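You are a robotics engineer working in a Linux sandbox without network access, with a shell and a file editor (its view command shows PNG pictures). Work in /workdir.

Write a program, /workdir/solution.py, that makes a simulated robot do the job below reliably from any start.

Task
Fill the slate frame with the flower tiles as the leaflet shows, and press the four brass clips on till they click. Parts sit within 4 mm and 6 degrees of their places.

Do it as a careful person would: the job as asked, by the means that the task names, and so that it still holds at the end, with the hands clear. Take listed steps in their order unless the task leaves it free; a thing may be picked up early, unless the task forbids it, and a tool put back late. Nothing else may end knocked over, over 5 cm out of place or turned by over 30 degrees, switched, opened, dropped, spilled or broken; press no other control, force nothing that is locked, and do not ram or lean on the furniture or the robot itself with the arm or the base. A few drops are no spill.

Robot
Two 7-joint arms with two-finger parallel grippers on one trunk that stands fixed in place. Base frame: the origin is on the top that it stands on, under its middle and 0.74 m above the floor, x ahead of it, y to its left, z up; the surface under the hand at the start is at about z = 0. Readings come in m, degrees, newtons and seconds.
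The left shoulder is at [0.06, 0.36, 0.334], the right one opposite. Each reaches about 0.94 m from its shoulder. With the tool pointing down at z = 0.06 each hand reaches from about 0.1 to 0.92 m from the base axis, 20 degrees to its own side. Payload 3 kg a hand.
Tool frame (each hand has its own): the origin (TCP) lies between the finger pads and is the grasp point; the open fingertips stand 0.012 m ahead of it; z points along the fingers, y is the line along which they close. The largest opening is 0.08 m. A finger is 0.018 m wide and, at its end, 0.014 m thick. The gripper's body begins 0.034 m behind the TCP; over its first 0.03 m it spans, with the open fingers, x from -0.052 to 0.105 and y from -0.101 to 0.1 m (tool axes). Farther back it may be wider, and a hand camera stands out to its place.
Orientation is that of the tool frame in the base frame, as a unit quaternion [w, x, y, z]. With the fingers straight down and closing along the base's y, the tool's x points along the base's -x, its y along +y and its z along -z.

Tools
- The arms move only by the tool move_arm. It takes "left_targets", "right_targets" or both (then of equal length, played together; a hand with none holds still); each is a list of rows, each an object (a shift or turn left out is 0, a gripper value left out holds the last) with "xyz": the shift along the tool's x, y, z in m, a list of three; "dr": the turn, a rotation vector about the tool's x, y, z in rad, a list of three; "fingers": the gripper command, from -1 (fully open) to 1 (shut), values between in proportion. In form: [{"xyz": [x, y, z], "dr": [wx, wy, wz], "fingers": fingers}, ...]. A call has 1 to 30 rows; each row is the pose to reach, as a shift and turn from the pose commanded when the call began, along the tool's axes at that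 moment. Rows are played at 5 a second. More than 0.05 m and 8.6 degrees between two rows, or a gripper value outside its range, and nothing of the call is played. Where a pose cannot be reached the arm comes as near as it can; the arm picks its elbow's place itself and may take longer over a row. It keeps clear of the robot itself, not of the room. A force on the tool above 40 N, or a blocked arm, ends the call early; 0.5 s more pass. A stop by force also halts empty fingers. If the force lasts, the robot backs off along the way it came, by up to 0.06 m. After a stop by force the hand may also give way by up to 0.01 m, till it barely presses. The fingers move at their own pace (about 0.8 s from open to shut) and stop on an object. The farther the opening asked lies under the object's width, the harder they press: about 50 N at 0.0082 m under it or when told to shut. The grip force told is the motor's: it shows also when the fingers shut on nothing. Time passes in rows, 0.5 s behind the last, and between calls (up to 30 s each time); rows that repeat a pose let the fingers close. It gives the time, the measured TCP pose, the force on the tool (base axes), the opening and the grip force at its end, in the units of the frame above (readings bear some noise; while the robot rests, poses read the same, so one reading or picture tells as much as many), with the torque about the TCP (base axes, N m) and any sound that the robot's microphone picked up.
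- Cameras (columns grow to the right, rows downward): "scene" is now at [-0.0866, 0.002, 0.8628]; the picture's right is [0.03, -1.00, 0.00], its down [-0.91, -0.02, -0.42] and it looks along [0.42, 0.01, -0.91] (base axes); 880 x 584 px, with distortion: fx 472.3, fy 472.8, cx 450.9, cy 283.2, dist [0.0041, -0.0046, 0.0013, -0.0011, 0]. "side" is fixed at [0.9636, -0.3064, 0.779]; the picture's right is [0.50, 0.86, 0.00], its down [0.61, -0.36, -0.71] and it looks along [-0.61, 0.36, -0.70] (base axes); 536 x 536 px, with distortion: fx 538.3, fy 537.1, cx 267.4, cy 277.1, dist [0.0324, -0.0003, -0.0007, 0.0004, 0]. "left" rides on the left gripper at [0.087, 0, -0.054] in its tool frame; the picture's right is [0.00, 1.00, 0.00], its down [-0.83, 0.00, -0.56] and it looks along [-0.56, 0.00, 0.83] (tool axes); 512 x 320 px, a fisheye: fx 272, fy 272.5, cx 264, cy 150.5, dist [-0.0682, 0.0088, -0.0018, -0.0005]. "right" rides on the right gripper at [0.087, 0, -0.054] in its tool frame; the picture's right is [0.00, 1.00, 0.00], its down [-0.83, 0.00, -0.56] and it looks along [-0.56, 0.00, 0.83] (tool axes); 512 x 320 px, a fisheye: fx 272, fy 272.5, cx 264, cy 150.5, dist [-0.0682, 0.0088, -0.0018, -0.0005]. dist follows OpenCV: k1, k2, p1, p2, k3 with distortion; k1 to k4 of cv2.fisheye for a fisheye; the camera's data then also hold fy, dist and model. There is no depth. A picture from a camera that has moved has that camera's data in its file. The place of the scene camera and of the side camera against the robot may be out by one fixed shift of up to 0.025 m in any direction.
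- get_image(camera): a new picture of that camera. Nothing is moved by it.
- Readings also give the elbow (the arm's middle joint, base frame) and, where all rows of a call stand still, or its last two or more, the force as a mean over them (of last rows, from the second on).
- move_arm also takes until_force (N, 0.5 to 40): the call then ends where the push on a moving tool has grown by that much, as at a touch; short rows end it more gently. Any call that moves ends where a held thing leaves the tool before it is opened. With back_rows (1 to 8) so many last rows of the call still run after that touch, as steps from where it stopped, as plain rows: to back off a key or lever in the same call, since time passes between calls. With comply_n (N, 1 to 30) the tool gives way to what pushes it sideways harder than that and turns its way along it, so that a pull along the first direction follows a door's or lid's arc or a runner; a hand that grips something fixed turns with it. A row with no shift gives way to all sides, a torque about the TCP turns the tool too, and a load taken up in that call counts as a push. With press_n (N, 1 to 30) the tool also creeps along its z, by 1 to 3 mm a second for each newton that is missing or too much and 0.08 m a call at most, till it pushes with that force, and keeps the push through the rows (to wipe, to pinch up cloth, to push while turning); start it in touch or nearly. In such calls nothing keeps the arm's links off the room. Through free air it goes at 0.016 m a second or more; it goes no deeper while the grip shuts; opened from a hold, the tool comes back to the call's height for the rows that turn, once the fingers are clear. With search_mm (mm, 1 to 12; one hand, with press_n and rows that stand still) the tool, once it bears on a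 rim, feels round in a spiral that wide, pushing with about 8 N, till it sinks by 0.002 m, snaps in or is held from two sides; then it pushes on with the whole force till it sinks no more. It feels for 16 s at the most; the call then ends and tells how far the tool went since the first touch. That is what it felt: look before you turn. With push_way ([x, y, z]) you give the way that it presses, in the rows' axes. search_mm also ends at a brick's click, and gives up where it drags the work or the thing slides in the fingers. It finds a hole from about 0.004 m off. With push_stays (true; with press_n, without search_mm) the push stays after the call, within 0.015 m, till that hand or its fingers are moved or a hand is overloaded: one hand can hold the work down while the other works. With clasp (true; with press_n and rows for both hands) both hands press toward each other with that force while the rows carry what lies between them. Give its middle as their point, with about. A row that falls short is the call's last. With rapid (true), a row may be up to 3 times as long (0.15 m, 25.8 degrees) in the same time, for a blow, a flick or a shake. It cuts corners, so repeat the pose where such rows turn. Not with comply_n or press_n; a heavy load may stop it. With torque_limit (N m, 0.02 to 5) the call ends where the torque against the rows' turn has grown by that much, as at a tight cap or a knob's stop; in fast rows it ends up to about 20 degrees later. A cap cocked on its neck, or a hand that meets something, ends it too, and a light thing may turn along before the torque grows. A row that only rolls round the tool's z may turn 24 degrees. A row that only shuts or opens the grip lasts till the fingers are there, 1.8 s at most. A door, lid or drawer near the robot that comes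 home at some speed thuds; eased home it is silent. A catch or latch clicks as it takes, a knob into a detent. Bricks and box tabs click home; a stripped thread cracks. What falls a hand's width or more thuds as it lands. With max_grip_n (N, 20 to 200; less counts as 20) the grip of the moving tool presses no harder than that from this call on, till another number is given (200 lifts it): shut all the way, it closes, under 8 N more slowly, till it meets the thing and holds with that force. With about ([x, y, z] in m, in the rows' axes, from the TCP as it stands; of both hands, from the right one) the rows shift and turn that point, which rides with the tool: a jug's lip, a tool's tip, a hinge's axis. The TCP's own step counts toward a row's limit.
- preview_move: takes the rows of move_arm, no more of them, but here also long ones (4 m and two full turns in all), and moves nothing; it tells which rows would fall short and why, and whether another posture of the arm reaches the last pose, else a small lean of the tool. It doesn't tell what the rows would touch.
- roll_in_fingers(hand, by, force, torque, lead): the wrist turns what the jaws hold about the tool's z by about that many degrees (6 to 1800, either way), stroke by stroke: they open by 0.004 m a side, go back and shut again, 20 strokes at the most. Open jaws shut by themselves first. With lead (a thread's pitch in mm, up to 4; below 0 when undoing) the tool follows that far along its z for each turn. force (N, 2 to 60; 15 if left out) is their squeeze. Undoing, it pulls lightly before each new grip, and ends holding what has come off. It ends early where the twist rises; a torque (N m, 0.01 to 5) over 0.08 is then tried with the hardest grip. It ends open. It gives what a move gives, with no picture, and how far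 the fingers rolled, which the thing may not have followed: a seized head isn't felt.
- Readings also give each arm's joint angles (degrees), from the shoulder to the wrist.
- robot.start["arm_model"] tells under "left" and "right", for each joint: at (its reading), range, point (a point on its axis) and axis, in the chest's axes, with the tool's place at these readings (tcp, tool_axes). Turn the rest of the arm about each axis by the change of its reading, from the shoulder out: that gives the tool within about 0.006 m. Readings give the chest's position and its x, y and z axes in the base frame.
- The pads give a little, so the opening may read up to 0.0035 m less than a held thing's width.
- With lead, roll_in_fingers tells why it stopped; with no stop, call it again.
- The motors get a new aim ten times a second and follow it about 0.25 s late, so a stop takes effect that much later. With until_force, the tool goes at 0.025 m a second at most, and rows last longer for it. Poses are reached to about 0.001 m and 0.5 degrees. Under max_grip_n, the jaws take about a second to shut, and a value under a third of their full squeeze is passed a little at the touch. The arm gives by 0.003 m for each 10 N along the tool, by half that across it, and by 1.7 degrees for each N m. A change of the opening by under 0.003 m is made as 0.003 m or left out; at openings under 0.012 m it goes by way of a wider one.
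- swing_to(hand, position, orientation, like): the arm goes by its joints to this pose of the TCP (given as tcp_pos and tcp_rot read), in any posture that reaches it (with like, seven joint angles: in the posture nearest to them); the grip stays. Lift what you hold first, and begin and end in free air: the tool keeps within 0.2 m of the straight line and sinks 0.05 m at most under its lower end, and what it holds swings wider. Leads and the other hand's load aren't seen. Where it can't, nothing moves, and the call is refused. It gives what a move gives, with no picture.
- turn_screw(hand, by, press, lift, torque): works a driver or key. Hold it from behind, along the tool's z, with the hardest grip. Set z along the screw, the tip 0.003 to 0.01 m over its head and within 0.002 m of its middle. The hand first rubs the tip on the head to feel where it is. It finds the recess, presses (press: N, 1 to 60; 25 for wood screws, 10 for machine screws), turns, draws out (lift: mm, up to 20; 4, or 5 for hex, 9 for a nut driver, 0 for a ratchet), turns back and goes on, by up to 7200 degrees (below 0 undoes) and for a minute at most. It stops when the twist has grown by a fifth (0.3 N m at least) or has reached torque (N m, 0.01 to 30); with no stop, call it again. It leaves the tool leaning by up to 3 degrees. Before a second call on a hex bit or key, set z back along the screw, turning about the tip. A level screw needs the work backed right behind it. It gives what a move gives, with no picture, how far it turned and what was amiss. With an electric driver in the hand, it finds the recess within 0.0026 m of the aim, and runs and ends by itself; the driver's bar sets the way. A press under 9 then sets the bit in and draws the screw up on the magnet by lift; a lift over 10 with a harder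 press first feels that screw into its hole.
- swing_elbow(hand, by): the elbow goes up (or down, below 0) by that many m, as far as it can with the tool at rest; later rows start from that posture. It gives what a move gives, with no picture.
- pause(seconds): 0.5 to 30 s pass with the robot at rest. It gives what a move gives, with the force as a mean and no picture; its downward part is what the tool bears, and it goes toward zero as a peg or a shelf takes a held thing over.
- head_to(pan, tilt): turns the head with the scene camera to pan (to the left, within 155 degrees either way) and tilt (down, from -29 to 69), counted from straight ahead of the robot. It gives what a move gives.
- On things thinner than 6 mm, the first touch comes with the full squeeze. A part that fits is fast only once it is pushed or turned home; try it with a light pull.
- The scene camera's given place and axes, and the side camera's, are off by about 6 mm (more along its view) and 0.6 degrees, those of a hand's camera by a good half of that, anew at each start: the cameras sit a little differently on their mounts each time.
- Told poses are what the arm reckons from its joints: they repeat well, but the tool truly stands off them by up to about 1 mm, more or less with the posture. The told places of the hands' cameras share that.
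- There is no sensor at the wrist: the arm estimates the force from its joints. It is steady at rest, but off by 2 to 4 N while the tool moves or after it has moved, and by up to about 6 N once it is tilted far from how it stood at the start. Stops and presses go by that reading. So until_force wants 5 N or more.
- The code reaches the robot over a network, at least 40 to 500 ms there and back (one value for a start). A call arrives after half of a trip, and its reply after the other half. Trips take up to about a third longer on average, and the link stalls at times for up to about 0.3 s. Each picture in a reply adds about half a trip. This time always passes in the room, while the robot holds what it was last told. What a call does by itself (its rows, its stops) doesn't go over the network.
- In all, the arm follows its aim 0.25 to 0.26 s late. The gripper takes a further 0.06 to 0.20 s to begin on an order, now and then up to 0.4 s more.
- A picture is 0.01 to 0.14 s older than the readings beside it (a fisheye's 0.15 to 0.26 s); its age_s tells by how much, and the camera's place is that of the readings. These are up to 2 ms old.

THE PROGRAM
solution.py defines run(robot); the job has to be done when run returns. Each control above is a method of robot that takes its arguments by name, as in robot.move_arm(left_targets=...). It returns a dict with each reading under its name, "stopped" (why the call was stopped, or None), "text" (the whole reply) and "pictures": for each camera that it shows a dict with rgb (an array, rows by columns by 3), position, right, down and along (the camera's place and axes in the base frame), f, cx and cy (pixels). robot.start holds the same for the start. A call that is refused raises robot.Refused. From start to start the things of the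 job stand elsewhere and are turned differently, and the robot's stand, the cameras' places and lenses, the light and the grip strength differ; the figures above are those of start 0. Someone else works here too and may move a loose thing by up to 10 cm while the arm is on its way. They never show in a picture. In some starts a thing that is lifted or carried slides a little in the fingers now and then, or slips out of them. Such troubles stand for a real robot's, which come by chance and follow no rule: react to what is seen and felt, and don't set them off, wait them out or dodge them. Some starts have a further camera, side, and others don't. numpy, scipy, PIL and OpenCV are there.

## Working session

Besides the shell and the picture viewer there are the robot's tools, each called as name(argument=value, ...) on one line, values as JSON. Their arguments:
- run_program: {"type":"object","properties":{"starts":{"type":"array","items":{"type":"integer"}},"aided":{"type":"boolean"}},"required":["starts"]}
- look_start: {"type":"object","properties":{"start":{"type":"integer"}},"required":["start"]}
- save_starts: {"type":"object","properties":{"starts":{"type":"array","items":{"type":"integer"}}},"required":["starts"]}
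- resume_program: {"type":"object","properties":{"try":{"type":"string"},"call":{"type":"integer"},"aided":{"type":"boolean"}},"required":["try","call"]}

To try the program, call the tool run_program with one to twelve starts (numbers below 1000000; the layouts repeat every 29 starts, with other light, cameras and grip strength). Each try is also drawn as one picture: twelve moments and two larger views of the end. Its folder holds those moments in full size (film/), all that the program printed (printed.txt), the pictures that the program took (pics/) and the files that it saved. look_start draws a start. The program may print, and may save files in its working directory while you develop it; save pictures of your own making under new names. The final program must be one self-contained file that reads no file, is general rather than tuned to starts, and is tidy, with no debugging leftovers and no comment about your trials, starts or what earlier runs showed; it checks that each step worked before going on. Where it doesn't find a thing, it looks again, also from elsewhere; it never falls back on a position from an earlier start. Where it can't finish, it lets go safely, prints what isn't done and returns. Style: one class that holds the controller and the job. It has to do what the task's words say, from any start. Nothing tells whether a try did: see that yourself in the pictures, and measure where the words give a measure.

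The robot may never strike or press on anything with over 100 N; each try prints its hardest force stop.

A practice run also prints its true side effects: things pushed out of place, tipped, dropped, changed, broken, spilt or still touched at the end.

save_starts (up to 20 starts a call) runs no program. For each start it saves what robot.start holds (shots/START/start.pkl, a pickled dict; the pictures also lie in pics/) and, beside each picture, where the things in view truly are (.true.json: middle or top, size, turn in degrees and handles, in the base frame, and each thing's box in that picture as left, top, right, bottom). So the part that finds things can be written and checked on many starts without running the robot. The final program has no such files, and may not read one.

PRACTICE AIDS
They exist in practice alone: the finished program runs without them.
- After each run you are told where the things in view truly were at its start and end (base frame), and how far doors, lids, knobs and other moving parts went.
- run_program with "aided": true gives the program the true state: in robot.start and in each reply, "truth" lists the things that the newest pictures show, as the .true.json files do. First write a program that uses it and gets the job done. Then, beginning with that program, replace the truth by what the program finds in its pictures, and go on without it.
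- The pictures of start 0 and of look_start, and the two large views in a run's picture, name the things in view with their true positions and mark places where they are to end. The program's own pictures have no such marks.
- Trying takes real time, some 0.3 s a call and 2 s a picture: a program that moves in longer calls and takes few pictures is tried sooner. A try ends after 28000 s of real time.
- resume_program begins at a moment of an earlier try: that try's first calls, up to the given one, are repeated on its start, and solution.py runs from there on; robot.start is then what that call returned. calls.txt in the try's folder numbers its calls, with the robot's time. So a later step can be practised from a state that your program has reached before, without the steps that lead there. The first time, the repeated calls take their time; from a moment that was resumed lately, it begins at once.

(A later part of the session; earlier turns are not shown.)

```bash
cd /workdir && ls && cat build.sh && wc -l src/*.py
```

```text
__pycache__
build.sh
cal.pkl
core.py
dev.py
kin.py
lib.py
pics
rec.py
runs
shots
show.py
solution.py
src
start0
t1.py
t2.py
t3.py
t4.py
t5.py
t6.py
t7.py
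tiles.pkl
u1.py
u2.py
u3.py
u4.py
u5.py
u6.py
u7.py
u8.py
u9.py
v
vis.py
#!/bin/sh
export LC_ALL=C; cd /workdir && cat src/[a-z]*_*.py > core.py && python3 -c "import core"
  175 src/a_head.py
  193 src/b_vision.py
  113 src/bb_find.py
  105 src/c_arm.py
  148 src/d_control.py
  734 total
```

```bash
cd /workdir && cat src/a_head.py src/b_vision.py
```

```text
"""Fill the slate frame with the eight flower tiles and press the four brass clips on.

Poses are 4 x 4 matrices in the base frame. A part's own origin lies on its underside: under the
knob of a tile, under the middle of a clip or of the frame. Lengths are in metres.
"""
from itertools import product
from types import SimpleNamespace

import cv2
import numpy as np
from scipy.spatial.distance import cdist
from scipy.spatial.transform import Rotation

HANDS = ("left", "right")

# The leaflet's view from above: where the joints between the tiles meet, in the frame's axes.
TOP_NODES = [(-.112, .056), (-.063, .056), (.008, .056), (.050, .056), (.112, .056)]
MID_NODES = [(-.112, -.009), (-.049, .008), (-.006, -.008), (.063, .007), (.112, -.002)]
LOW_NODES = [(-.112, -.056), (-.064, -.056), (.011, -.056), (.049, -.056), (.112, -.056)]
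ROWS = ((("red", "teal", "orange", "purple"), MID_NODES, TOP_NODES),
        (("green", "yellow", "blue", "pink"), LOW_NODES, MID_NODES))
CELLS = {name: np.array([low[i], low[i + 1], top[i + 1], top[i]])
         for names, low, top in ROWS for i, name in enumerate(names)}
TILE_ORDER = ("teal", "red", "purple", "orange", "yellow", "green", "pink", "blue")
PINS = [(-.056, .064), (.056, .064), (-.056, -.064), (.056, -.064)]

FRAME_HALF, RECESS_HALF = np.array([.134, .080]), np.array([.112, .056])
FLOOR, RIM, PIN_TOP, LEAD_IN = .016, .024, .033, .001
TILE_PLAY, TILE_THICK, TILE_HEIGHT = .00045, .008, .032
KNOB_RADIUS, FLOWER_RADIUS = .009, .014
BRIM_RADIUS, BRIM_THICK, HAT_RADIUS, CLIP_HEIGHT = .015, .003, .008, .016

# The corners of each part's outer wall as (outward, up), and the edge points to take per side.
SECTIONS = {"frame": (np.array([(0, 0), (0, RIM - .0004), (-.0004, RIM)]), 44),
            "tile": (np.array([(-.0006, 0), (0, .0006), (0, TILE_THICK - .0006), (-.0006, TILE_THICK)]), 24),
            "clip": (np.array([(0, 0), (0, BRIM_THICK)]), 2)}
# Discs as (radius, height) that make up what stands on a part.
GRIPS = {"frame": [],
         "tile": [(KNOB_RADIUS, z) for z in (.008, .012, .016, .020)]
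         + [(FLOWER_RADIUS, z) for z in (.023, .027, .031)],
         "clip": [(HAT_RADIUS, z) for z in (.004, .008, .012, CLIP_HEIGHT)]}

# Each surface's log(R/G), log(G/B) less the wood's, from washed out by glare to full.
TINTS = {"wood": ((-.02, -.08), (.04, .07)), "grey": ((-.16, -.28), (-.13, -.23)),
         "red": ((.45, -.24), (.72, -.20)), "pink": ((.02, -.26), (.20, -.20)),
         "orange": ((.30, .03), (.47, .42)), "yellow": ((.04, .24), (.14, .62)),
         "teal": ((-.60, -.27), (-1.03, -.25)), "green": ((-.30, -.11), (-.42, -.05)),
         "blue": ((-.35, -.48), (-.57, -.62)), "purple": ((.03, -.55), (.15, -.73))}

BOARD_TOP, MAP_HEIGHT, LEAFLET_SLOPE = .012, .02, .7
# The camera post as capsules (end, end, radius).
POST = (((0, 0, 0), (0, 0, .03), .052), ((0, 0, .085), (.048, 0, .085), .03), ((0, 0, .1), (-.087, 0, .86), .025))

FULL_OPENING, FINGER_TIP = .080, .012
SWELL, NOISE, GRAZE = .6, 1.2, .45
UP = np.array([0., 0., 1.])


# ---------------------------------------------------------------------------------- geometry

def turn(vector):
    """The rotation matrix of a rotation vector."""
    return cv2.Rodrigues(np.asarray(vector, float))[0]


def pose(position=(0, 0, 0), rotation=None):
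    result = np.eye(4)
    result[:3, 3] = position
    if rotation is not None:
        result[:3, :3] = rotation
    return result


def level(position, yaw=0.):
    """An upright pose, turned by yaw degrees."""
    return pose(position, turn(UP * np.radians(yaw)))


def pointing(yaw, lean=0.):
    """The tool's axes: fingers down, camera facing yaw, fingertips leaning toward the camera."""
    return turn(UP * np.radians(yaw)) @ turn([0, np.radians(lean), 0]) @ np.diag([-1., 1., -1.])


def raised(start, height):
    return pose(UP * height) @ start


def apply(transform, points):
    return np.asarray(points) @ transform[:3, :3].T + transform[:3, 3]


def inverse(transform):
    return pose(-transform[:3, 3] @ transform[:3, :3], transform[:3, :3].T)


def nudged(start, step):
    """A pose after a shift and a turn (six numbers) in its own axes."""
    return start @ pose(step[:3], turn(step[3:]))


def difference(start, end):
    """The six numbers that nudge start to end."""
    change = inverse(start) @ end
    return np.r_[change[:3, 3], Rotation.from_matrix(change[:3, :3]).as_rotvec()]


def yaw_of(transform):
    return np.degrees(np.arctan2(transform[1, 0], transform[0, 0]))


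def heading(tool):
    """The yaw that a hand's camera faces."""
    return np.degrees(np.arctan2(-tool[0, 1], tool[1, 1]))


def tilt_of(transform):
    return np.degrees(np.arccos(np.clip(transform[2, 2], -1, 1)))


def apart(a, b):
    """The horizontal distance between two poses."""
    return np.linalg.norm(a[:2, 3] - b[:2, 3])


def side_normals(polygon):
    """The outward normals of a counter-clockwise polygon's sides."""
    sides = np.roll(polygon, -1, 0) - polygon
    return np.c_[sides[:, 1], -sides[:, 0]] / np.linalg.norm(sides, axis=1)[:, None]


def shrunk(polygon, by):
    normals = side_normals(polygon)
    levels = (normals * polygon).sum(1) - by
    return np.array([np.linalg.solve(normals[[i - 1, i]], levels[[i - 1, i]])
                     for i in range(len(polygon))])


def outside(polygon, points):
    """How far points lie outside a convex polygon; below zero inside."""
    normals = side_normals(polygon)
    return (np.asarray(points)[..., :2] @ normals.T - (normals * polygon).sum(1)).max(-1)


def rectangle(half):
    return half * np.array([(-1, -1), (1, -1), (1, 1), (-1, 1)])


def circle(radius, count):
    angles = np.arange(count) * 2 * np.pi / count
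    return radius * np.c_[np.cos(angles), np.sin(angles)]


def at_height(points, z):
    return np.c_[points, np.full(len(points), z)]


def centroid(polygon):
    moments = cv2.moments(polygon.astype(np.float32))
    return np.array([moments["m10"], moments["m01"]]) / moments["m00"]


def segment_distance(points, start, end):
    way = np.subtract(end, start)
    share = np.clip((points - start) @ way / (way @ way), 0, 1)
    return np.linalg.norm(points - start - share[:, None] * way, axis=1)


def kind_of(name):
    return name.split()[0]


KNOBS = {name: centroid(cell) for name, cell in CELLS.items()}
OUTLINES = {name: shrunk(cell, TILE_PLAY) - KNOBS[name] for name, cell in CELLS.items()}
OUTLINES["frame"] = rectangle(FRAME_HALF)
OUTLINES["clip"] = circle(BRIM_RADIUS, 24)


# ---------------------------------------------------------------------------------- pictures

def camera_pose(picture):
    left, _, right = np.linalg.svd(np.array([picture[key] for key in ("right", "down", "along")]).T)
    return pose(picture["position"], left @ right)


def make_view(picture, told_mount, mount_error, opening):
    """A hand camera's picture with its corrected pose and a mask of what the gripper covers."""
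    told = camera_pose(picture)
    rgb = picture["rgb"].astype(np.float32)
    view = SimpleNamespace(
        rgb=rgb, told=told, camera=nudged(told, mount_error),
        tool=told @ inverse(told_mount), focal=np.array([picture["f"], picture["fy"]]),
        centre=np.array([picture["cx"], picture["cy"]]), lens=np.r_[picture["dist"][::-1], 1.])
    view.covered = gripper_mask(view, opening)
    return view


def project(view, points, camera=None):
    """The pixels at which the fisheye shows points."""
    camera = view.camera if camera is None else camera
    local = (points - camera[:3, 3]) @ camera[:3, :3]
    radius = np.hypot(local[..., 0], local[..., 1]) + 1e-12
    angle = np.minimum(np.arctan2(radius, local[..., 2]), 1.5)
    scale = angle * np.polyval(view.lens, angle ** 2) / radius
    return local[..., :2] * scale[..., None] * view.focal + view.centre


def sample(image, pixels, method=cv2.INTER_LINEAR, beyond=0):
    pixels = pixels.astype(np.float32)
    return cv2.remap(image, pixels[..., 0], pixels[..., 1], method, borderValue=beyond)


def is_covered(view, pixels):
    found = sample(view.covered, pixels.reshape(-1, 1, 2) if pixels.ndim < 3 else pixels,
                   cv2.INTER_NEAREST, beyond=1)
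    return found.reshape(pixels.shape[:-1]) > 0


def gripper_mask(view, opening, margin=.003):
    mask = np.zeros(view.rgb.shape[:2], np.uint8)
    for side in (-1, 1):
        for back, front, half, thick in ((-.008, FINGER_TIP, .009, .014), (-.034, -.008, .011, .028)):
            block = [(x, side * (opening / 2 + y), z) for x in (-half - margin, half + margin)
                     for y in np.linspace(-margin, thick + margin, 4)
                     for z in np.linspace(back - margin, front + margin, 4)]
            pixels = project(view, apply(view.tool, block)).astype(np.int32)
            cv2.fillConvexPoly(mask, cv2.convexHull(pixels), 1)
    across = np.linspace(-.11, .11, 21)
    body = [(.022, y, -.031) for y in across] + [(.022, y, -.08) for y in across[::-1]]
    cv2.fillPoly(mask, [project(view, apply(view.tool, body)).astype(np.int32)], 1)
    rows, columns = np.indices(mask.shape)
    mask[np.hypot(*((np.dstack([columns, rows]) - view.centre) / view.focal).T).T > .97] = 1
    mask[:3] = mask[-3:] = mask[:, :3] = mask[:, -3:] = 1
    return mask


def chroma(logs):
    return np.stack([logs[..., 0] - logs[..., 1], logs[..., 1] - logs[..., 2]], -1)


# ---------------------------------------------------------------------------------- exact poses

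def contour(name, eye):
    """Points on a part's edges as seen from eye, with their outward normals.

    Also tells which points lie in the frame's recess, and how far each may be off because it
    belongs to a glazed wall seen so flatly that it mirrors its surroundings.
    """
    section, count = SECTIONS.get(name, SECTIONS["tile"])
    corners, normals = OUTLINES[name], side_normals(OUTLINES[name])
    ahead = ((eye[:2] - corners) * normals).sum(1)
    outermost = section[np.arctan2(section[:, 0] - ahead[:, None], eye[2] - section[:, 1]).argmax(1)]
    mirrors = (ahead > 0) & (ahead < GRAZE * eye[2]) & (name in CELLS)
    outermost[mirrors] = 0, TILE_THICK / 2
    vague = mirrors * ahead / eye[2] * TILE_THICK / 2
    sides = [(corners[i], corners[(i + 1) % len(corners)], normals[i], *outermost[i], False, vague[i])
             for i in range(len(corners))]
    if name == "frame":
        lips = rectangle(RECESS_HALF + LEAD_IN)
        sides += [(lips[i], lips[(i + 1) % 4], normal, 0., RIM, True, .0003)
                  for i, normal in enumerate(normals) if (lips[i] - eye[:2]) @ normal > .02]
    shares = .07 + .86 * (np.arange(count)[:, None] + .5) / count
    points = [at_height(a + (b - a) * shares + normal * out, z) for a, b, normal, out, z, _, _ in sides]
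    normals, in_recess, vague = (np.repeat([side[i] for side in sides], count, 0) for i in (2, 5, 6))
    return np.vstack(points), at_height(normals, 0.), in_recess, vague


def behind_grip(name, place, points, eye):
    """Which points a tile's knob and flower, or a clip's hat, hide from the eye."""
    points, eye = apply(inverse(place), points), apply(inverse(place), eye)
    hidden = np.zeros(len(points), bool)
    for radius, z in GRIPS.get(name, GRIPS["tile"]):
        share = (z - points[:, 2]) / (eye[2] - points[:, 2])
        crossing = points[:, :2] + share[:, None] * (eye[:2] - points[:, :2])
        hidden |= (share > 0) & (np.linalg.norm(crossing, axis=1) < radius + .0015)
    return hidden


def hidden_by(parts, points, eye):
    """Which points are hidden by other parts, given as pairs of name and pose."""
    hidden = np.zeros(len(points), bool)
    for name, place in parts:
        local, local_eye = apply(inverse(place), points), apply(inverse(place), eye)
        for z in (0., BRIM_THICK if name == "clip" else TILE_THICK):
            share = (z - local[:, 2]) / (local_eye[2] - local[:, 2])
            crossing = local + share[:, None] * (local_eye - local)
            hidden |= (share > -.001) & (outside(OUTLINES[name], crossing) < .002)
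        hidden |= behind_grip(name, place, points, eye)
    return hidden


def edge_contrast(name, profiles, in_recess):
    """The contrast along colour profiles, which run outward, and how well it suits the part."""
    if name == "frame":
        shade = profiles @ np.float32([.7, .3, 0]) + 12
        rise = (shade[:, 4:] ** 2 - shade[:, :-4] ** 2) / (shade ** 2).mean(1)[:, None]
        return rise / np.where(in_recess, .1, .3)[:, None], np.ones_like(rise)
    tint = chroma(np.log(profiles + 12))
    own = np.median(tint[:, :2].reshape(-1, 2), 0)
    foreign = np.linalg.norm(tint - own, axis=2)
    change = np.linalg.norm(tint[:, 4:] - tint[:, :-4], axis=2)
    return change / .05, (foreign[:, 4:] > foreign[:, :-4]) / (1 + (foreign[:, :-4] / .6) ** 2)


def find_edges(view, name, place, camera, reach, others):
    """Where the picture shows the part's edges, within reach (pixels) of where they're expected."""
    eye = camera[:3, 3]
    local, normals, in_recess, vague = contour(name, apply(inverse(place), eye))
    points = apply(place, local)
    pixels = project(view, points, camera)
    seen = ~(is_covered(view, pixels) | behind_grip(name, place, points, eye)
             | hidden_by(others, points, eye) | (in_recess & (reach > 5)))
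    if not seen.any():
        return None
    along = project(view, apply(place, local + 1e-4 * np.cross(UP, normals)), camera) - pixels
    along /= np.linalg.norm(along, axis=1)[:, None]
    across = np.c_[-along[:, 1], along[:, 0]]
    offsets = np.arange(-reach - 2, reach + 2.1, .5)
    lines = pixels[seen, None] + offsets[:, None] * across[seen, None]
    profiles = np.maximum(sum(sample(view.rgb, lines + shift * along[seen, None], cv2.INTER_CUBIC)
                              for shift in (-1, 0, 1)) / 3, 0)
    contrast, suits = edge_contrast(name, profiles, in_recess[seen])
    before, peak, after, offsets = contrast[:, :-2], contrast[:, 1:-1], contrast[:, 2:], offsets[3:-3]
    score = ((peak > 1) & (peak >= before) & (peak >= after)) * peak * suits[:, 1:-1] * np.exp(-.5 * (offsets / reach) ** 2)
    shifts = offsets + .25 * (before - after) / np.minimum(before - 2 * peak + after, -1e-6)
    shift, sharp = shifts[np.arange(len(score)), score.argmax(1)], score.max(1) > 0
    found = np.flatnonzero(seen)[sharp]
    vague = vague[found] * view.focal[0] / np.linalg.norm(points[found] - eye, axis=1)
    return SimpleNamespace(view=view, expected=(seen & ~in_recess).sum(), local=local[found], across=across[found],
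                           in_recess=in_recess[found], noise=np.hypot(1, 3 * vague),
                           pixels=pixels[found] + shift[sharp, None] * across[found])


def fit(views, name, guess, spread, reaches=(6, 3, 2, 2), others=(), mount_spread=(0,) * 6):
    """The pose that lays a part's edges on those in the pictures, near guess by about spread.

    Blur makes a part look larger or smaller, so that swell is fitted along, and with a
    mount_spread the camera's place on the hand as well. The result also tells which share of the
    expected edge points was met (support), and how uncertain the pose is (doubt).
    """
    spread = np.r_[spread, mount_spread, SWELL]
    free = np.flatnonzero(spread)
    step, doubt, support, edges = np.zeros(13), spread.copy(), 0., []

    def misfit(trial):
        place = nudged(guess, trial[:6])
        return np.concatenate([
            (((project(e.view, apply(place, e.local), nudged(e.view.camera, trial[6:12])) - e.pixels)
              * e.across).sum(1) + trial[12]) / e.noise for e in edges])

    for reach in reaches:
        edges = [find_edges(view, name, nudged(guess, step[:6]), nudged(view.camera, step[6:12]), reach, others)
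                 for view in views]
        edges = [e for e in edges if e]
        if sum(len(e.local) for e in edges) < 6:
            support = 0.
            break
        for _ in range(4):
            errors = misfit(step)
            slopes = np.array([misfit(step + 1e-3 * unit) - errors for unit in np.diag(spread)[free]]).T / 1e-3
            weights = 1 / (1 + (errors / max(.6, reach / 5)) ** 2) / NOISE ** 2
            normal = slopes.T @ (slopes * weights[:, None]) + np.eye(len(free))
            step[free] -= spread[free] * np.linalg.solve(
                normal, slopes.T @ (weights * errors) + step[free] / spread[free])
        met = (np.abs(misfit(step)) < 1.2) & ~np.concatenate([e.in_recess for e in edges])
        support = met.sum() / max(sum(e.expected for e in edges), 1)
        doubt[free] = spread[free] * np.sqrt(np.diag(np.linalg.inv(normal)))
    return SimpleNamespace(pose=nudged(guess, step[:6]), mount=step[6:12], support=support, doubt=doubt[:6],
                           edges=edges, swell=step[12])
```

```bash
cd /workdir && cat src/bb_find.py src/c_arm.py src/d_control.py
```

```text
# ---------------------------------------------------------------------------------- finding parts

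def top_view(view, size=560):
    """The picture laid flat on the plane of the tiles' tops, out to 50 degrees from the plumb line."""
    eye = view.camera[:3, 3]
    step = 2.4 * (eye[2] - MAP_HEIGHT) / size
    places = eye[:2] + step * (np.dstack(np.indices((size, size))) - size / 2)
    pixels = project(view, np.dstack([places, np.full((size, size), MAP_HEIGHT)]))
    seen = ~is_covered(view, pixels) & (np.linalg.norm(places - eye[:2], axis=2) < step * (size / 2 - 2))
    logs = np.log(sample(cv2.GaussianBlur(view.rgb, (0, 0), .8), pixels) + 12)
    return SimpleNamespace(eye=eye, step=step, places=places, seen=seen, tint=chroma(logs), shade=logs.mean(2))


def wood_tint(flat):
    """The tint of the board, which fills most of what lies under the camera."""
    near = flat.seen & (np.linalg.norm(flat.places - flat.eye[:2], axis=2) < .4 * flat.eye[2])
    tints = flat.tint[near]
    return np.median(tints[tints.sum(1) > np.percentile(tints.sum(1), 80) - .2], 0)


def surfaces(flat, wood):
    """A mask for each surface in a top view."""
    tints = flat.tint[flat.seen] - wood
    nearest = np.full(flat.seen.shape, -1)
    nearest[flat.seen] = np.argmin([segment_distance(tints, *np.float32(ends)) for ends in TINTS.values()], 0)
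    masks = {name: nearest == i for i, name in enumerate(TINTS)}
    bright = flat.shade - np.median(flat.shade[masks["wood"]] if masks["wood"].any() else flat.shade)
    masks["frame"], masks["paper"] = masks["grey"] & (bright < -.3), masks["grey"] & (bright > -.15)
    masks["clip"] = masks["yellow"]
    return masks


def morph(flat, mask, operation, width):
    size = 2 * int(width / flat.step / 2) + 1
    return cv2.morphologyEx(mask.astype(np.uint8), operation, cv2.getStructuringElement(cv2.MORPH_ELLIPSE, (size, size)))


def resting_ways(name):
    """The ways in which a part may lie: rotations, heights of its origin, and how unusual each is."""
    if name == "clip":
        rests = [((0, 0), z, 0.) for z in (BOARD_TOP, 0., BOARD_TOP + RIM)]
    elif name == "frame":
        rests = [((0, 0), BOARD_TOP, 0.)] + [(.13 * way, BOARD_TOP, .001) for way in circle(1, 4)]
    else:
        rests = [((0, 0), z, 0.) for z in (BOARD_TOP, 0., BOARD_TOP + FLOOR)]
        rests += [(tilt * way, z, .002 * tilt) for tilt, z in ((.18, .007), (.36, .011)) for way in circle(1, 12)]
    yaws = {"clip": [0], "frame": range(0, 180, 2)}.get(name, range(0, 360, 5))
    return [np.array(column) for column in zip(*(
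        (turn([*tilt, 0]) @ turn(UP * np.radians(yaw)), z, odd) for tilt, z, odd in rests for yaw in yaws))]


def likely_poses(name, flat, rim, sure):
    """Poses, best first and with their misfits, that explain how far a blob's rim reaches each way."""
    rotations, heights, odd = RESTS[name if name in RESTS else "tile"]
    thick = {"frame": RIM, "clip": BRIM_THICK}.get(name, TILE_THICK)
    body = np.vstack([at_height(OUTLINES[name], z) for z in (0, thick)]
                     + [at_height(circle(HAT_RADIUS, 12), CLIP_HEIGHT)] * (name == "clip"))
    ways = circle(1, 36)
    reach = rim @ ways.T
    valid = reach[sure].max(0, initial=-9) > reach.max(0) - flat.step / 2
    valid &= reach[~sure].max(0, initial=-9) < reach.max(0) - flat.step / 2
    if valid.sum() < 20:
        return []
    ways, reach, eye = ways[valid], reach.max(0)[valid], flat.eye
    scale = ((eye[2] - heights) / (eye[2] - MAP_HEIGHT))[:, None]
    origins = eye[:2] + ((rim.min(0) + rim.max(0)) / 2 - eye[:2]) * scale
    turned = body @ rotations.transpose(0, 2, 1)
    solver = np.linalg.pinv(ways)
    for _ in range(3):
        shrink = (eye[2] - MAP_HEIGHT) / (eye[2] - heights[:, None] - turned[..., 2])
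        shadow = eye[:2] + (turned[..., :2] + origins[:, None] - eye[:2]) * shrink[..., None]
        errors = reach + flat.step / 2 - (shadow @ ways.T).max(1)
        origins = origins + errors @ solver.T * scale
    errors -= np.clip(np.median(errors, 1), -flat.step, flat.step)[:, None]
    misfits = np.abs(errors).mean(1) + odd
    poses = []
    for i in np.argsort(misfits)[:200]:
        place = pose([*origins[i], heights[i]], rotations[i])
        if all(np.linalg.norm(difference(place, other)[3:]) > .5 for other, _ in poses):
            poses.append((place, misfits[i]))
    return poses[:4]


def sightings(flat, masks, name):
    """Where a top view seems to show a part: for each blob its likely poses, best blob first."""
    area = cv2.contourArea(OUTLINES[name].astype(np.float32))
    mask = morph(flat, masks[name], cv2.MORPH_OPEN, .009 if name == "frame" else .004)
    versions = [mask, morph(flat, mask, cv2.MORPH_CLOSE, .04 if name == "frame" else .012)]
    unsure = morph(flat, ~flat.seen, cv2.MORPH_DILATE, 5 * flat.step) > 0
    found = []
    for version in versions:
        for outline in cv2.findContours(version, cv2.RETR_EXTERNAL, cv2.CHAIN_APPROX_NONE)[0]:
            if .45 < cv2.contourArea(cv2.convexHull(outline)) * flat.step ** 2 / area < 2.2:
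                columns, rows = outline[:, 0].T
                found.append(likely_poses(name, flat, flat.places[rows, columns], ~unsure[rows, columns]))
    distinct = []
    for poses in sorted(filter(None, found), key=lambda poses: poses[0][1]):
        if all(apart(poses[0][0], other[0][0]) > .02 for other in distinct):
            distinct.append(poses)
    return distinct


def leaflet_foot(flat, masks):
    """How far ahead the leaflet's foot is at each place where a top view shows it."""
    paper = morph(flat, morph(flat, masks["paper"], cv2.MORPH_CLOSE, .02), cv2.MORPH_OPEN, .035)
    paper &= flat.places[..., 0] > flat.eye[0] + .1
    nearest = flat.places[paper.argmax(0)[paper.any(0)], 0, 0]
    return flat.eye[0] + (nearest - flat.eye[0]) * flat.eye[2] / (flat.eye[2] - MAP_HEIGHT)


RESTS = {name: resting_ways(name) for name in ("frame", "tile", "clip")}


# ---------------------------------------------------------------------------------- the arms

def make_arm(model, chest):
    axes = np.array(model["axis"])
    return SimpleNamespace(rest=np.radians(model["at"]), limits=np.radians(model["range"]),
                           points=np.array(model["point"]) + chest,
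                           axes=axes / np.linalg.norm(axes, axis=1)[:, None],
                           tool=pose(np.array(model["tcp"]) + chest, np.array(model["tool_axes"]).T))


def forward(arm, angles):
    """The tool's pose, and a point and the direction of each joint's axis."""
    rotation, shift, points, axes = np.eye(3), np.zeros(3), [], []
    for point, axis, change in zip(arm.points, arm.axes, angles - arm.rest):
        points.append(rotation @ point + shift)
        axes.append(rotation @ axis)
        rotation = rotation @ turn(axis * change)
        shift = points[-1] - rotation @ point
    return pose(shift, rotation) @ arm.tool, np.array(points), np.array(axes)


def posture(arm, target):
    """Joint angles that reach a tool pose with the elbow up and the arm little twisted, or None."""
    way = target[:2, 3] - arm.points[0, :2]
    angles = np.radians([0., 10, 0, 130, 0, 40, 0])
    angles[0] = np.arctan2(way[1], way[0]) * arm.axes[0, 2]
    roll = np.radians(yaw_of(inverse(forward(arm, angles)[0]) @ target)) * (arm.axes[6] @ arm.tool[:3, 2])
    middle = arm.limits[6].mean()
    angles[6] = (roll - middle + np.pi) % (2 * np.pi) - np.pi + middle
    twists = [2, 4]
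    for _ in range(25):
        tool, points, axes = forward(arm, angles)
        error = np.r_[target[:3, 3] - tool[:3, 3],
                      .3 * cv2.Rodrigues(target[:3, :3] @ tool[:3, :3].T)[0].ravel()]
        left, values, right = np.linalg.svd(np.vstack([np.cross(axes, tool[:3, 3] - points).T, .3 * axes.T]))
        step = right[:6].T @ (values / (values ** 2 + 1e-5) * (error @ left))
        idle = right[6]
        step -= idle * (idle[twists] @ (angles + step)[twists]) / (idle[twists] @ idle[twists] + .02)
        if np.linalg.norm(error) < 3e-4 and np.abs(step).max() < .02:
            return angles if joint_room(arm, angles) > .03 else None
        angles = angles + step * min(1, .4 / np.abs(step).max())
    return None


def joint_room(arm, angles):
    return min((angles - arm.limits[:, 0]).min(), (arm.limits[:, 1] - angles).min())


def links(arm, angles):
    """The tool's pose and the arm's links as capsules (end, end, radius), from the wrist inward."""
    tool, points, axes = forward(arm, angles)
    shoulder, elbow, wrist = points[0], points[3], points[4]
    return tool, [(*apply(tool, [(0, 0, -.11), (0, 0, -.24)]), .055), (wrist, points[6], .06),
                  (elbow, wrist, .075), (elbow - .06 * axes[3], elbow + .06 * axes[3], .065),
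                  (shoulder, elbow, .07), (shoulder - .065 * axes[1], shoulder + .065 * axes[1], .062),
                  *foot_of(arm)]


def foot_of(arm):
    foot = arm.points[0] * [1, 1, 0]
    return [(foot, foot + .25 * UP, .06), (foot, foot + .03 * UP, .07)]


def other_hand(hand):
    return HANDS[1 - HANDS.index(hand)]


def gripper_blocks(opening):
    """The gripper as boxes (least corner, greatest corner) in the tool's axes, fingers last."""
    half = opening / 2
    blocks = [((-.052, -.101, -.11), (.105, .101, -.034)), ((0, -.04, -.11), (.118, .04, -.06))]
    for side in (-1, 1):
        for x, thick, back, front in ((.011, .026, -.034, -.014), (.009, .019, -.014, 0), (.009, .014, 0, FINGER_TIP)):
            near, far = sorted((side * half, side * (half + thick)))
            blocks.append(((-x, near, back), (x, far, front)))
    return np.array(blocks)


def balls(start, end, radius, spacing=.02):
    """A capsule as rows of x, y, z and radius."""
    count = int(np.linalg.norm(np.subtract(end, start)) / spacing) + 2
    return np.c_[np.linspace(start, end, count), np.full(count, radius)]


def part_balls(name, place):
    """A part as rows of x, y, z and radius."""
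    if name == "clip":
        local = np.array([(0, 0, .008, .011), (0, 0, -.003, BRIM_RADIUS)])
    elif name == "frame":
        rim = at_height(rectangle(FRAME_HALF - .006), RIM - .006)
        local = np.vstack([balls(rim[i - 1], rim[i], .007, .008) for i in range(4)]
                          + [(*pin, PIN_TOP - .003, .004) for pin in PINS])
    else:
        rim = at_height(shrunk(OUTLINES[name], .004), .004)
        local = np.vstack([balls(rim[i - 1], rim[i], .005, .01) for i in range(4)]
                          + [(0, 0, TILE_HEIGHT - .011, FLOWER_RADIUS)])
    return np.c_[apply(place, local[:, :3]), local[:, 3]]


def block_distance(blocks, points):
    """Each point's distance from the nearest of some boxes."""
    beyond = np.maximum(blocks[:, :1] - points, points - blocks[:, 1:])
    return np.linalg.norm(np.maximum(beyond, 0), axis=2).min(0)


class Setback(Exception):
    """A step didn't work; the job looks again and tries anew."""


class TileFitter:
    """Drives the two arms and does the job."""

    def __init__(self, robot):
        self.robot = robot
        self.readings = dict(robot.start)
        chest = np.array(robot.start["chest position"])
        self.arms = {hand: make_arm(robot.start["arm_model"][hand], chest) for hand in HANDS}
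        self.told_mounts = {hand: inverse(self.tool(hand)) @ camera_pose(robot.start["pictures"][hand])
                            for hand in HANDS}
        self.mount_errors = {hand: np.zeros(6) for hand in HANDS}
        self.parts = {}
        self.leaflet = level((.52, 0, 0))

    # ------------------------------------------------------------------------------ readings

    def tool(self, hand):
        w, x, y, z = self.readings[hand + "_tcp_rot"]
        return pose(self.readings[hand + "_tcp_pos"], Rotation.from_quat([x, y, z, w]).as_matrix())

    def angles(self, hand):
        return np.radians(self.readings[hand + "_joint angles"])

    def opening(self, hand):
        return self.readings[hand + "_grip_width"]

    def look(self, hand):
        picture = self.robot.get_image(camera=hand)["pictures"][hand]
        return make_view(picture, self.told_mounts[hand], self.mount_errors[hand], self.opening(hand))

    # ------------------------------------------------------------------------------ moves

    def play(self, hand, rows, **options):
        reply = self.robot.move_arm(**{hand + "_targets": rows}, **options)
        self.readings.update(reply)
        return reply

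    def move(self, hand, target, pace=.02, opening=None, **options):
        """A short straight move, pace metres a row."""
        step = difference(self.tool(hand), target)
        count = int(np.clip(np.ceil(max(np.linalg.norm(step[:3]) / pace, np.linalg.norm(step[3:]) / .1)), 1, 30))
        rows = [{"xyz": list(step[:3] * i / count), "dr": list(step[3:] * i / count)}
                for i in range(1, count + 1)]
        if opening is not None:
            rows[0]["fingers"] = 1 - 2 * opening / FULL_OPENING
        return self.play(hand, rows, **options)

    def set_fingers(self, hand, opening, **options):
        self.play(hand, [{"fingers": 1 - 2 * opening / FULL_OPENING}] * 3, **options)

    def swing(self, hand, target, angles):
        x, y, z, w = Rotation.from_matrix(target[:3, :3]).as_quat()
        reply = self.robot.swing_to(hand=hand, position=list(target[:3, 3]), orientation=[w, x, y, z],
                                    like=list(np.degrees(angles)))
        self.readings.update(reply)
        if np.linalg.norm(self.tool(hand)[:3, 3] - target[:3, 3]) > .01:
            raise Setback("the arm was stopped on its way")

    # ------------------------------------------------------------------------------ room to move

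    def obstacles(self, hand, without=(), other_angles=None):
        """The post, the other arm and the parts as balls."""
        other = other_hand(hand)
        tool, capsules = links(self.arms[other], self.angles(other) if other_angles is None else other_angles)
        capsules += [(*apply(tool, [(x, -.07, -.07), (x, .07, -.07)]), .06) for x in (0, .06)]
        return np.vstack([balls(*capsule) for capsule in [*capsules, *POST, *foot_of(self.arms[hand])]]
                         + [part_balls(kind_of(name), place) for name, place in self.parts.items()
                            if name not in without])

    def clearance(self, hand, angles, obstacles, opening, load=()):
        """How near the arm, and the balls of a load in the tool's axes, come to anything."""
        tool, capsules = links(self.arms[hand], angles)
        centres, radii = obstacles[:, :3], obstacles[:, 3]
        blocks = gripper_blocks(opening)
        local = apply(inverse(tool), centres)
        gaps = [(block_distance(blocks, local) - radii).min()]
        gaps += [(segment_distance(centres, start, end) - radii).min() - radius
                 for start, end, radius in capsules[:2]]
        far = np.linalg.norm(centres[:, :2] - self.arms[hand].points[0, :2], axis=1) > .1
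        gaps += [(segment_distance(centres[far], start, end) - radii[far]).min() - radius
                 for start, end, radius in capsules[2:4]]
        corners = apply(tool, np.array([list(product(*block.T)) for block in blocks]))
        gaps.append(corners[:2, :, 2].min() - BOARD_TOP)
        rounded = [np.c_[corners.reshape(-1, 3), np.zeros(8 * len(blocks))], balls(*capsules[0], 1.)]
        if len(load):
            gaps.append((cdist(load[:, :3], local) - load[:, 3:] - radii).min())
            rounded.append(np.c_[apply(tool, load[:, :3]), load[:, 3]])
        rounded = np.vstack(rounded)
        x, _, z = apply(inverse(self.leaflet), rounded[:, :3]).T
        gaps.append(((LEAFLET_SLOPE * z - x) / np.hypot(1, LEAFLET_SLOPE) - rounded[:, 3]).min())
        return min(gaps)

    def detours(self, hand, start, target):
        """Lists of stops between two tool poses, the shortest first."""
        foot = self.arms[hand].points[0] * [1, 1, 0]
        yield []
        for rise in (.025, .06, .12):
            yield [raised(start, rise)]
            yield [raised(target, rise)]
            yield [raised(start, rise), raised(target, rise)]
        for radius, rise in product((.36, .43, .3), (.03, .1, .2)):
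            stops = []
            for end in (start, target):
                way = (end[:3, 3] - foot) * [1, 1, 0]
                stops.append(pose(foot + radius * way / np.linalg.norm(way) + UP * (end[2, 3] + rise),
                                  pointing(heading(end))))
            yield stops[:1]
            yield stops[1:]
            yield stops
            yield [raised(start, rise), *stops, raised(target, rise)]

    def travel(self, hand, target, load=()):
        """Swing the arm to a tool pose by a way that keeps clear of everything known."""
        arm, opening, obstacles = self.arms[hand], self.opening(hand), self.obstacles(hand)

        def room(angles):
            return self.clearance(hand, angles, obstacles, opening, load)

        first, last = self.angles(hand), posture(arm, target)
        if last is None:
            raise Setback("a pose is out of reach")
        needed = min(.015, .7 * room(first), .7 * room(last), room(first) - .001)
        lowest = min(self.tool(hand)[2, 3], target[2, 3]) - .012
        for stops in self.detours(hand, self.tool(hand), target):
            postures = [first] + [posture(arm, stop) for stop in stops] + [last]
            if any(angles is None for angles in postures):
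                continue
            way = [angles for a, b in zip(postures, postures[1:])
                   for angles in np.linspace(a, b, int(np.abs(b - a)[:4].max() / .04 + np.abs(b - a).max() / .2) + 3)]
            if all(room(angles) >= needed and forward(arm, angles)[0][2, 3] > lowest for angles in way):
                for stop, angles in zip([*stops, target], postures[1:]):
                    self.swing(hand, stop, angles)
                return
        raise Setback("no clear way was found")

    def parking(self, hand):
        side = np.sign(self.arms[hand].points[0, 1])
        return pose(self.arms[hand].points[0] * [1, 1, 0] + [.2, .32 * side, .3], pointing(58 * side))

    def park(self, hand):
        if np.linalg.norm(difference(self.tool(hand), self.parking(hand))) > .05:
            self.travel(hand, self.parking(hand))
```

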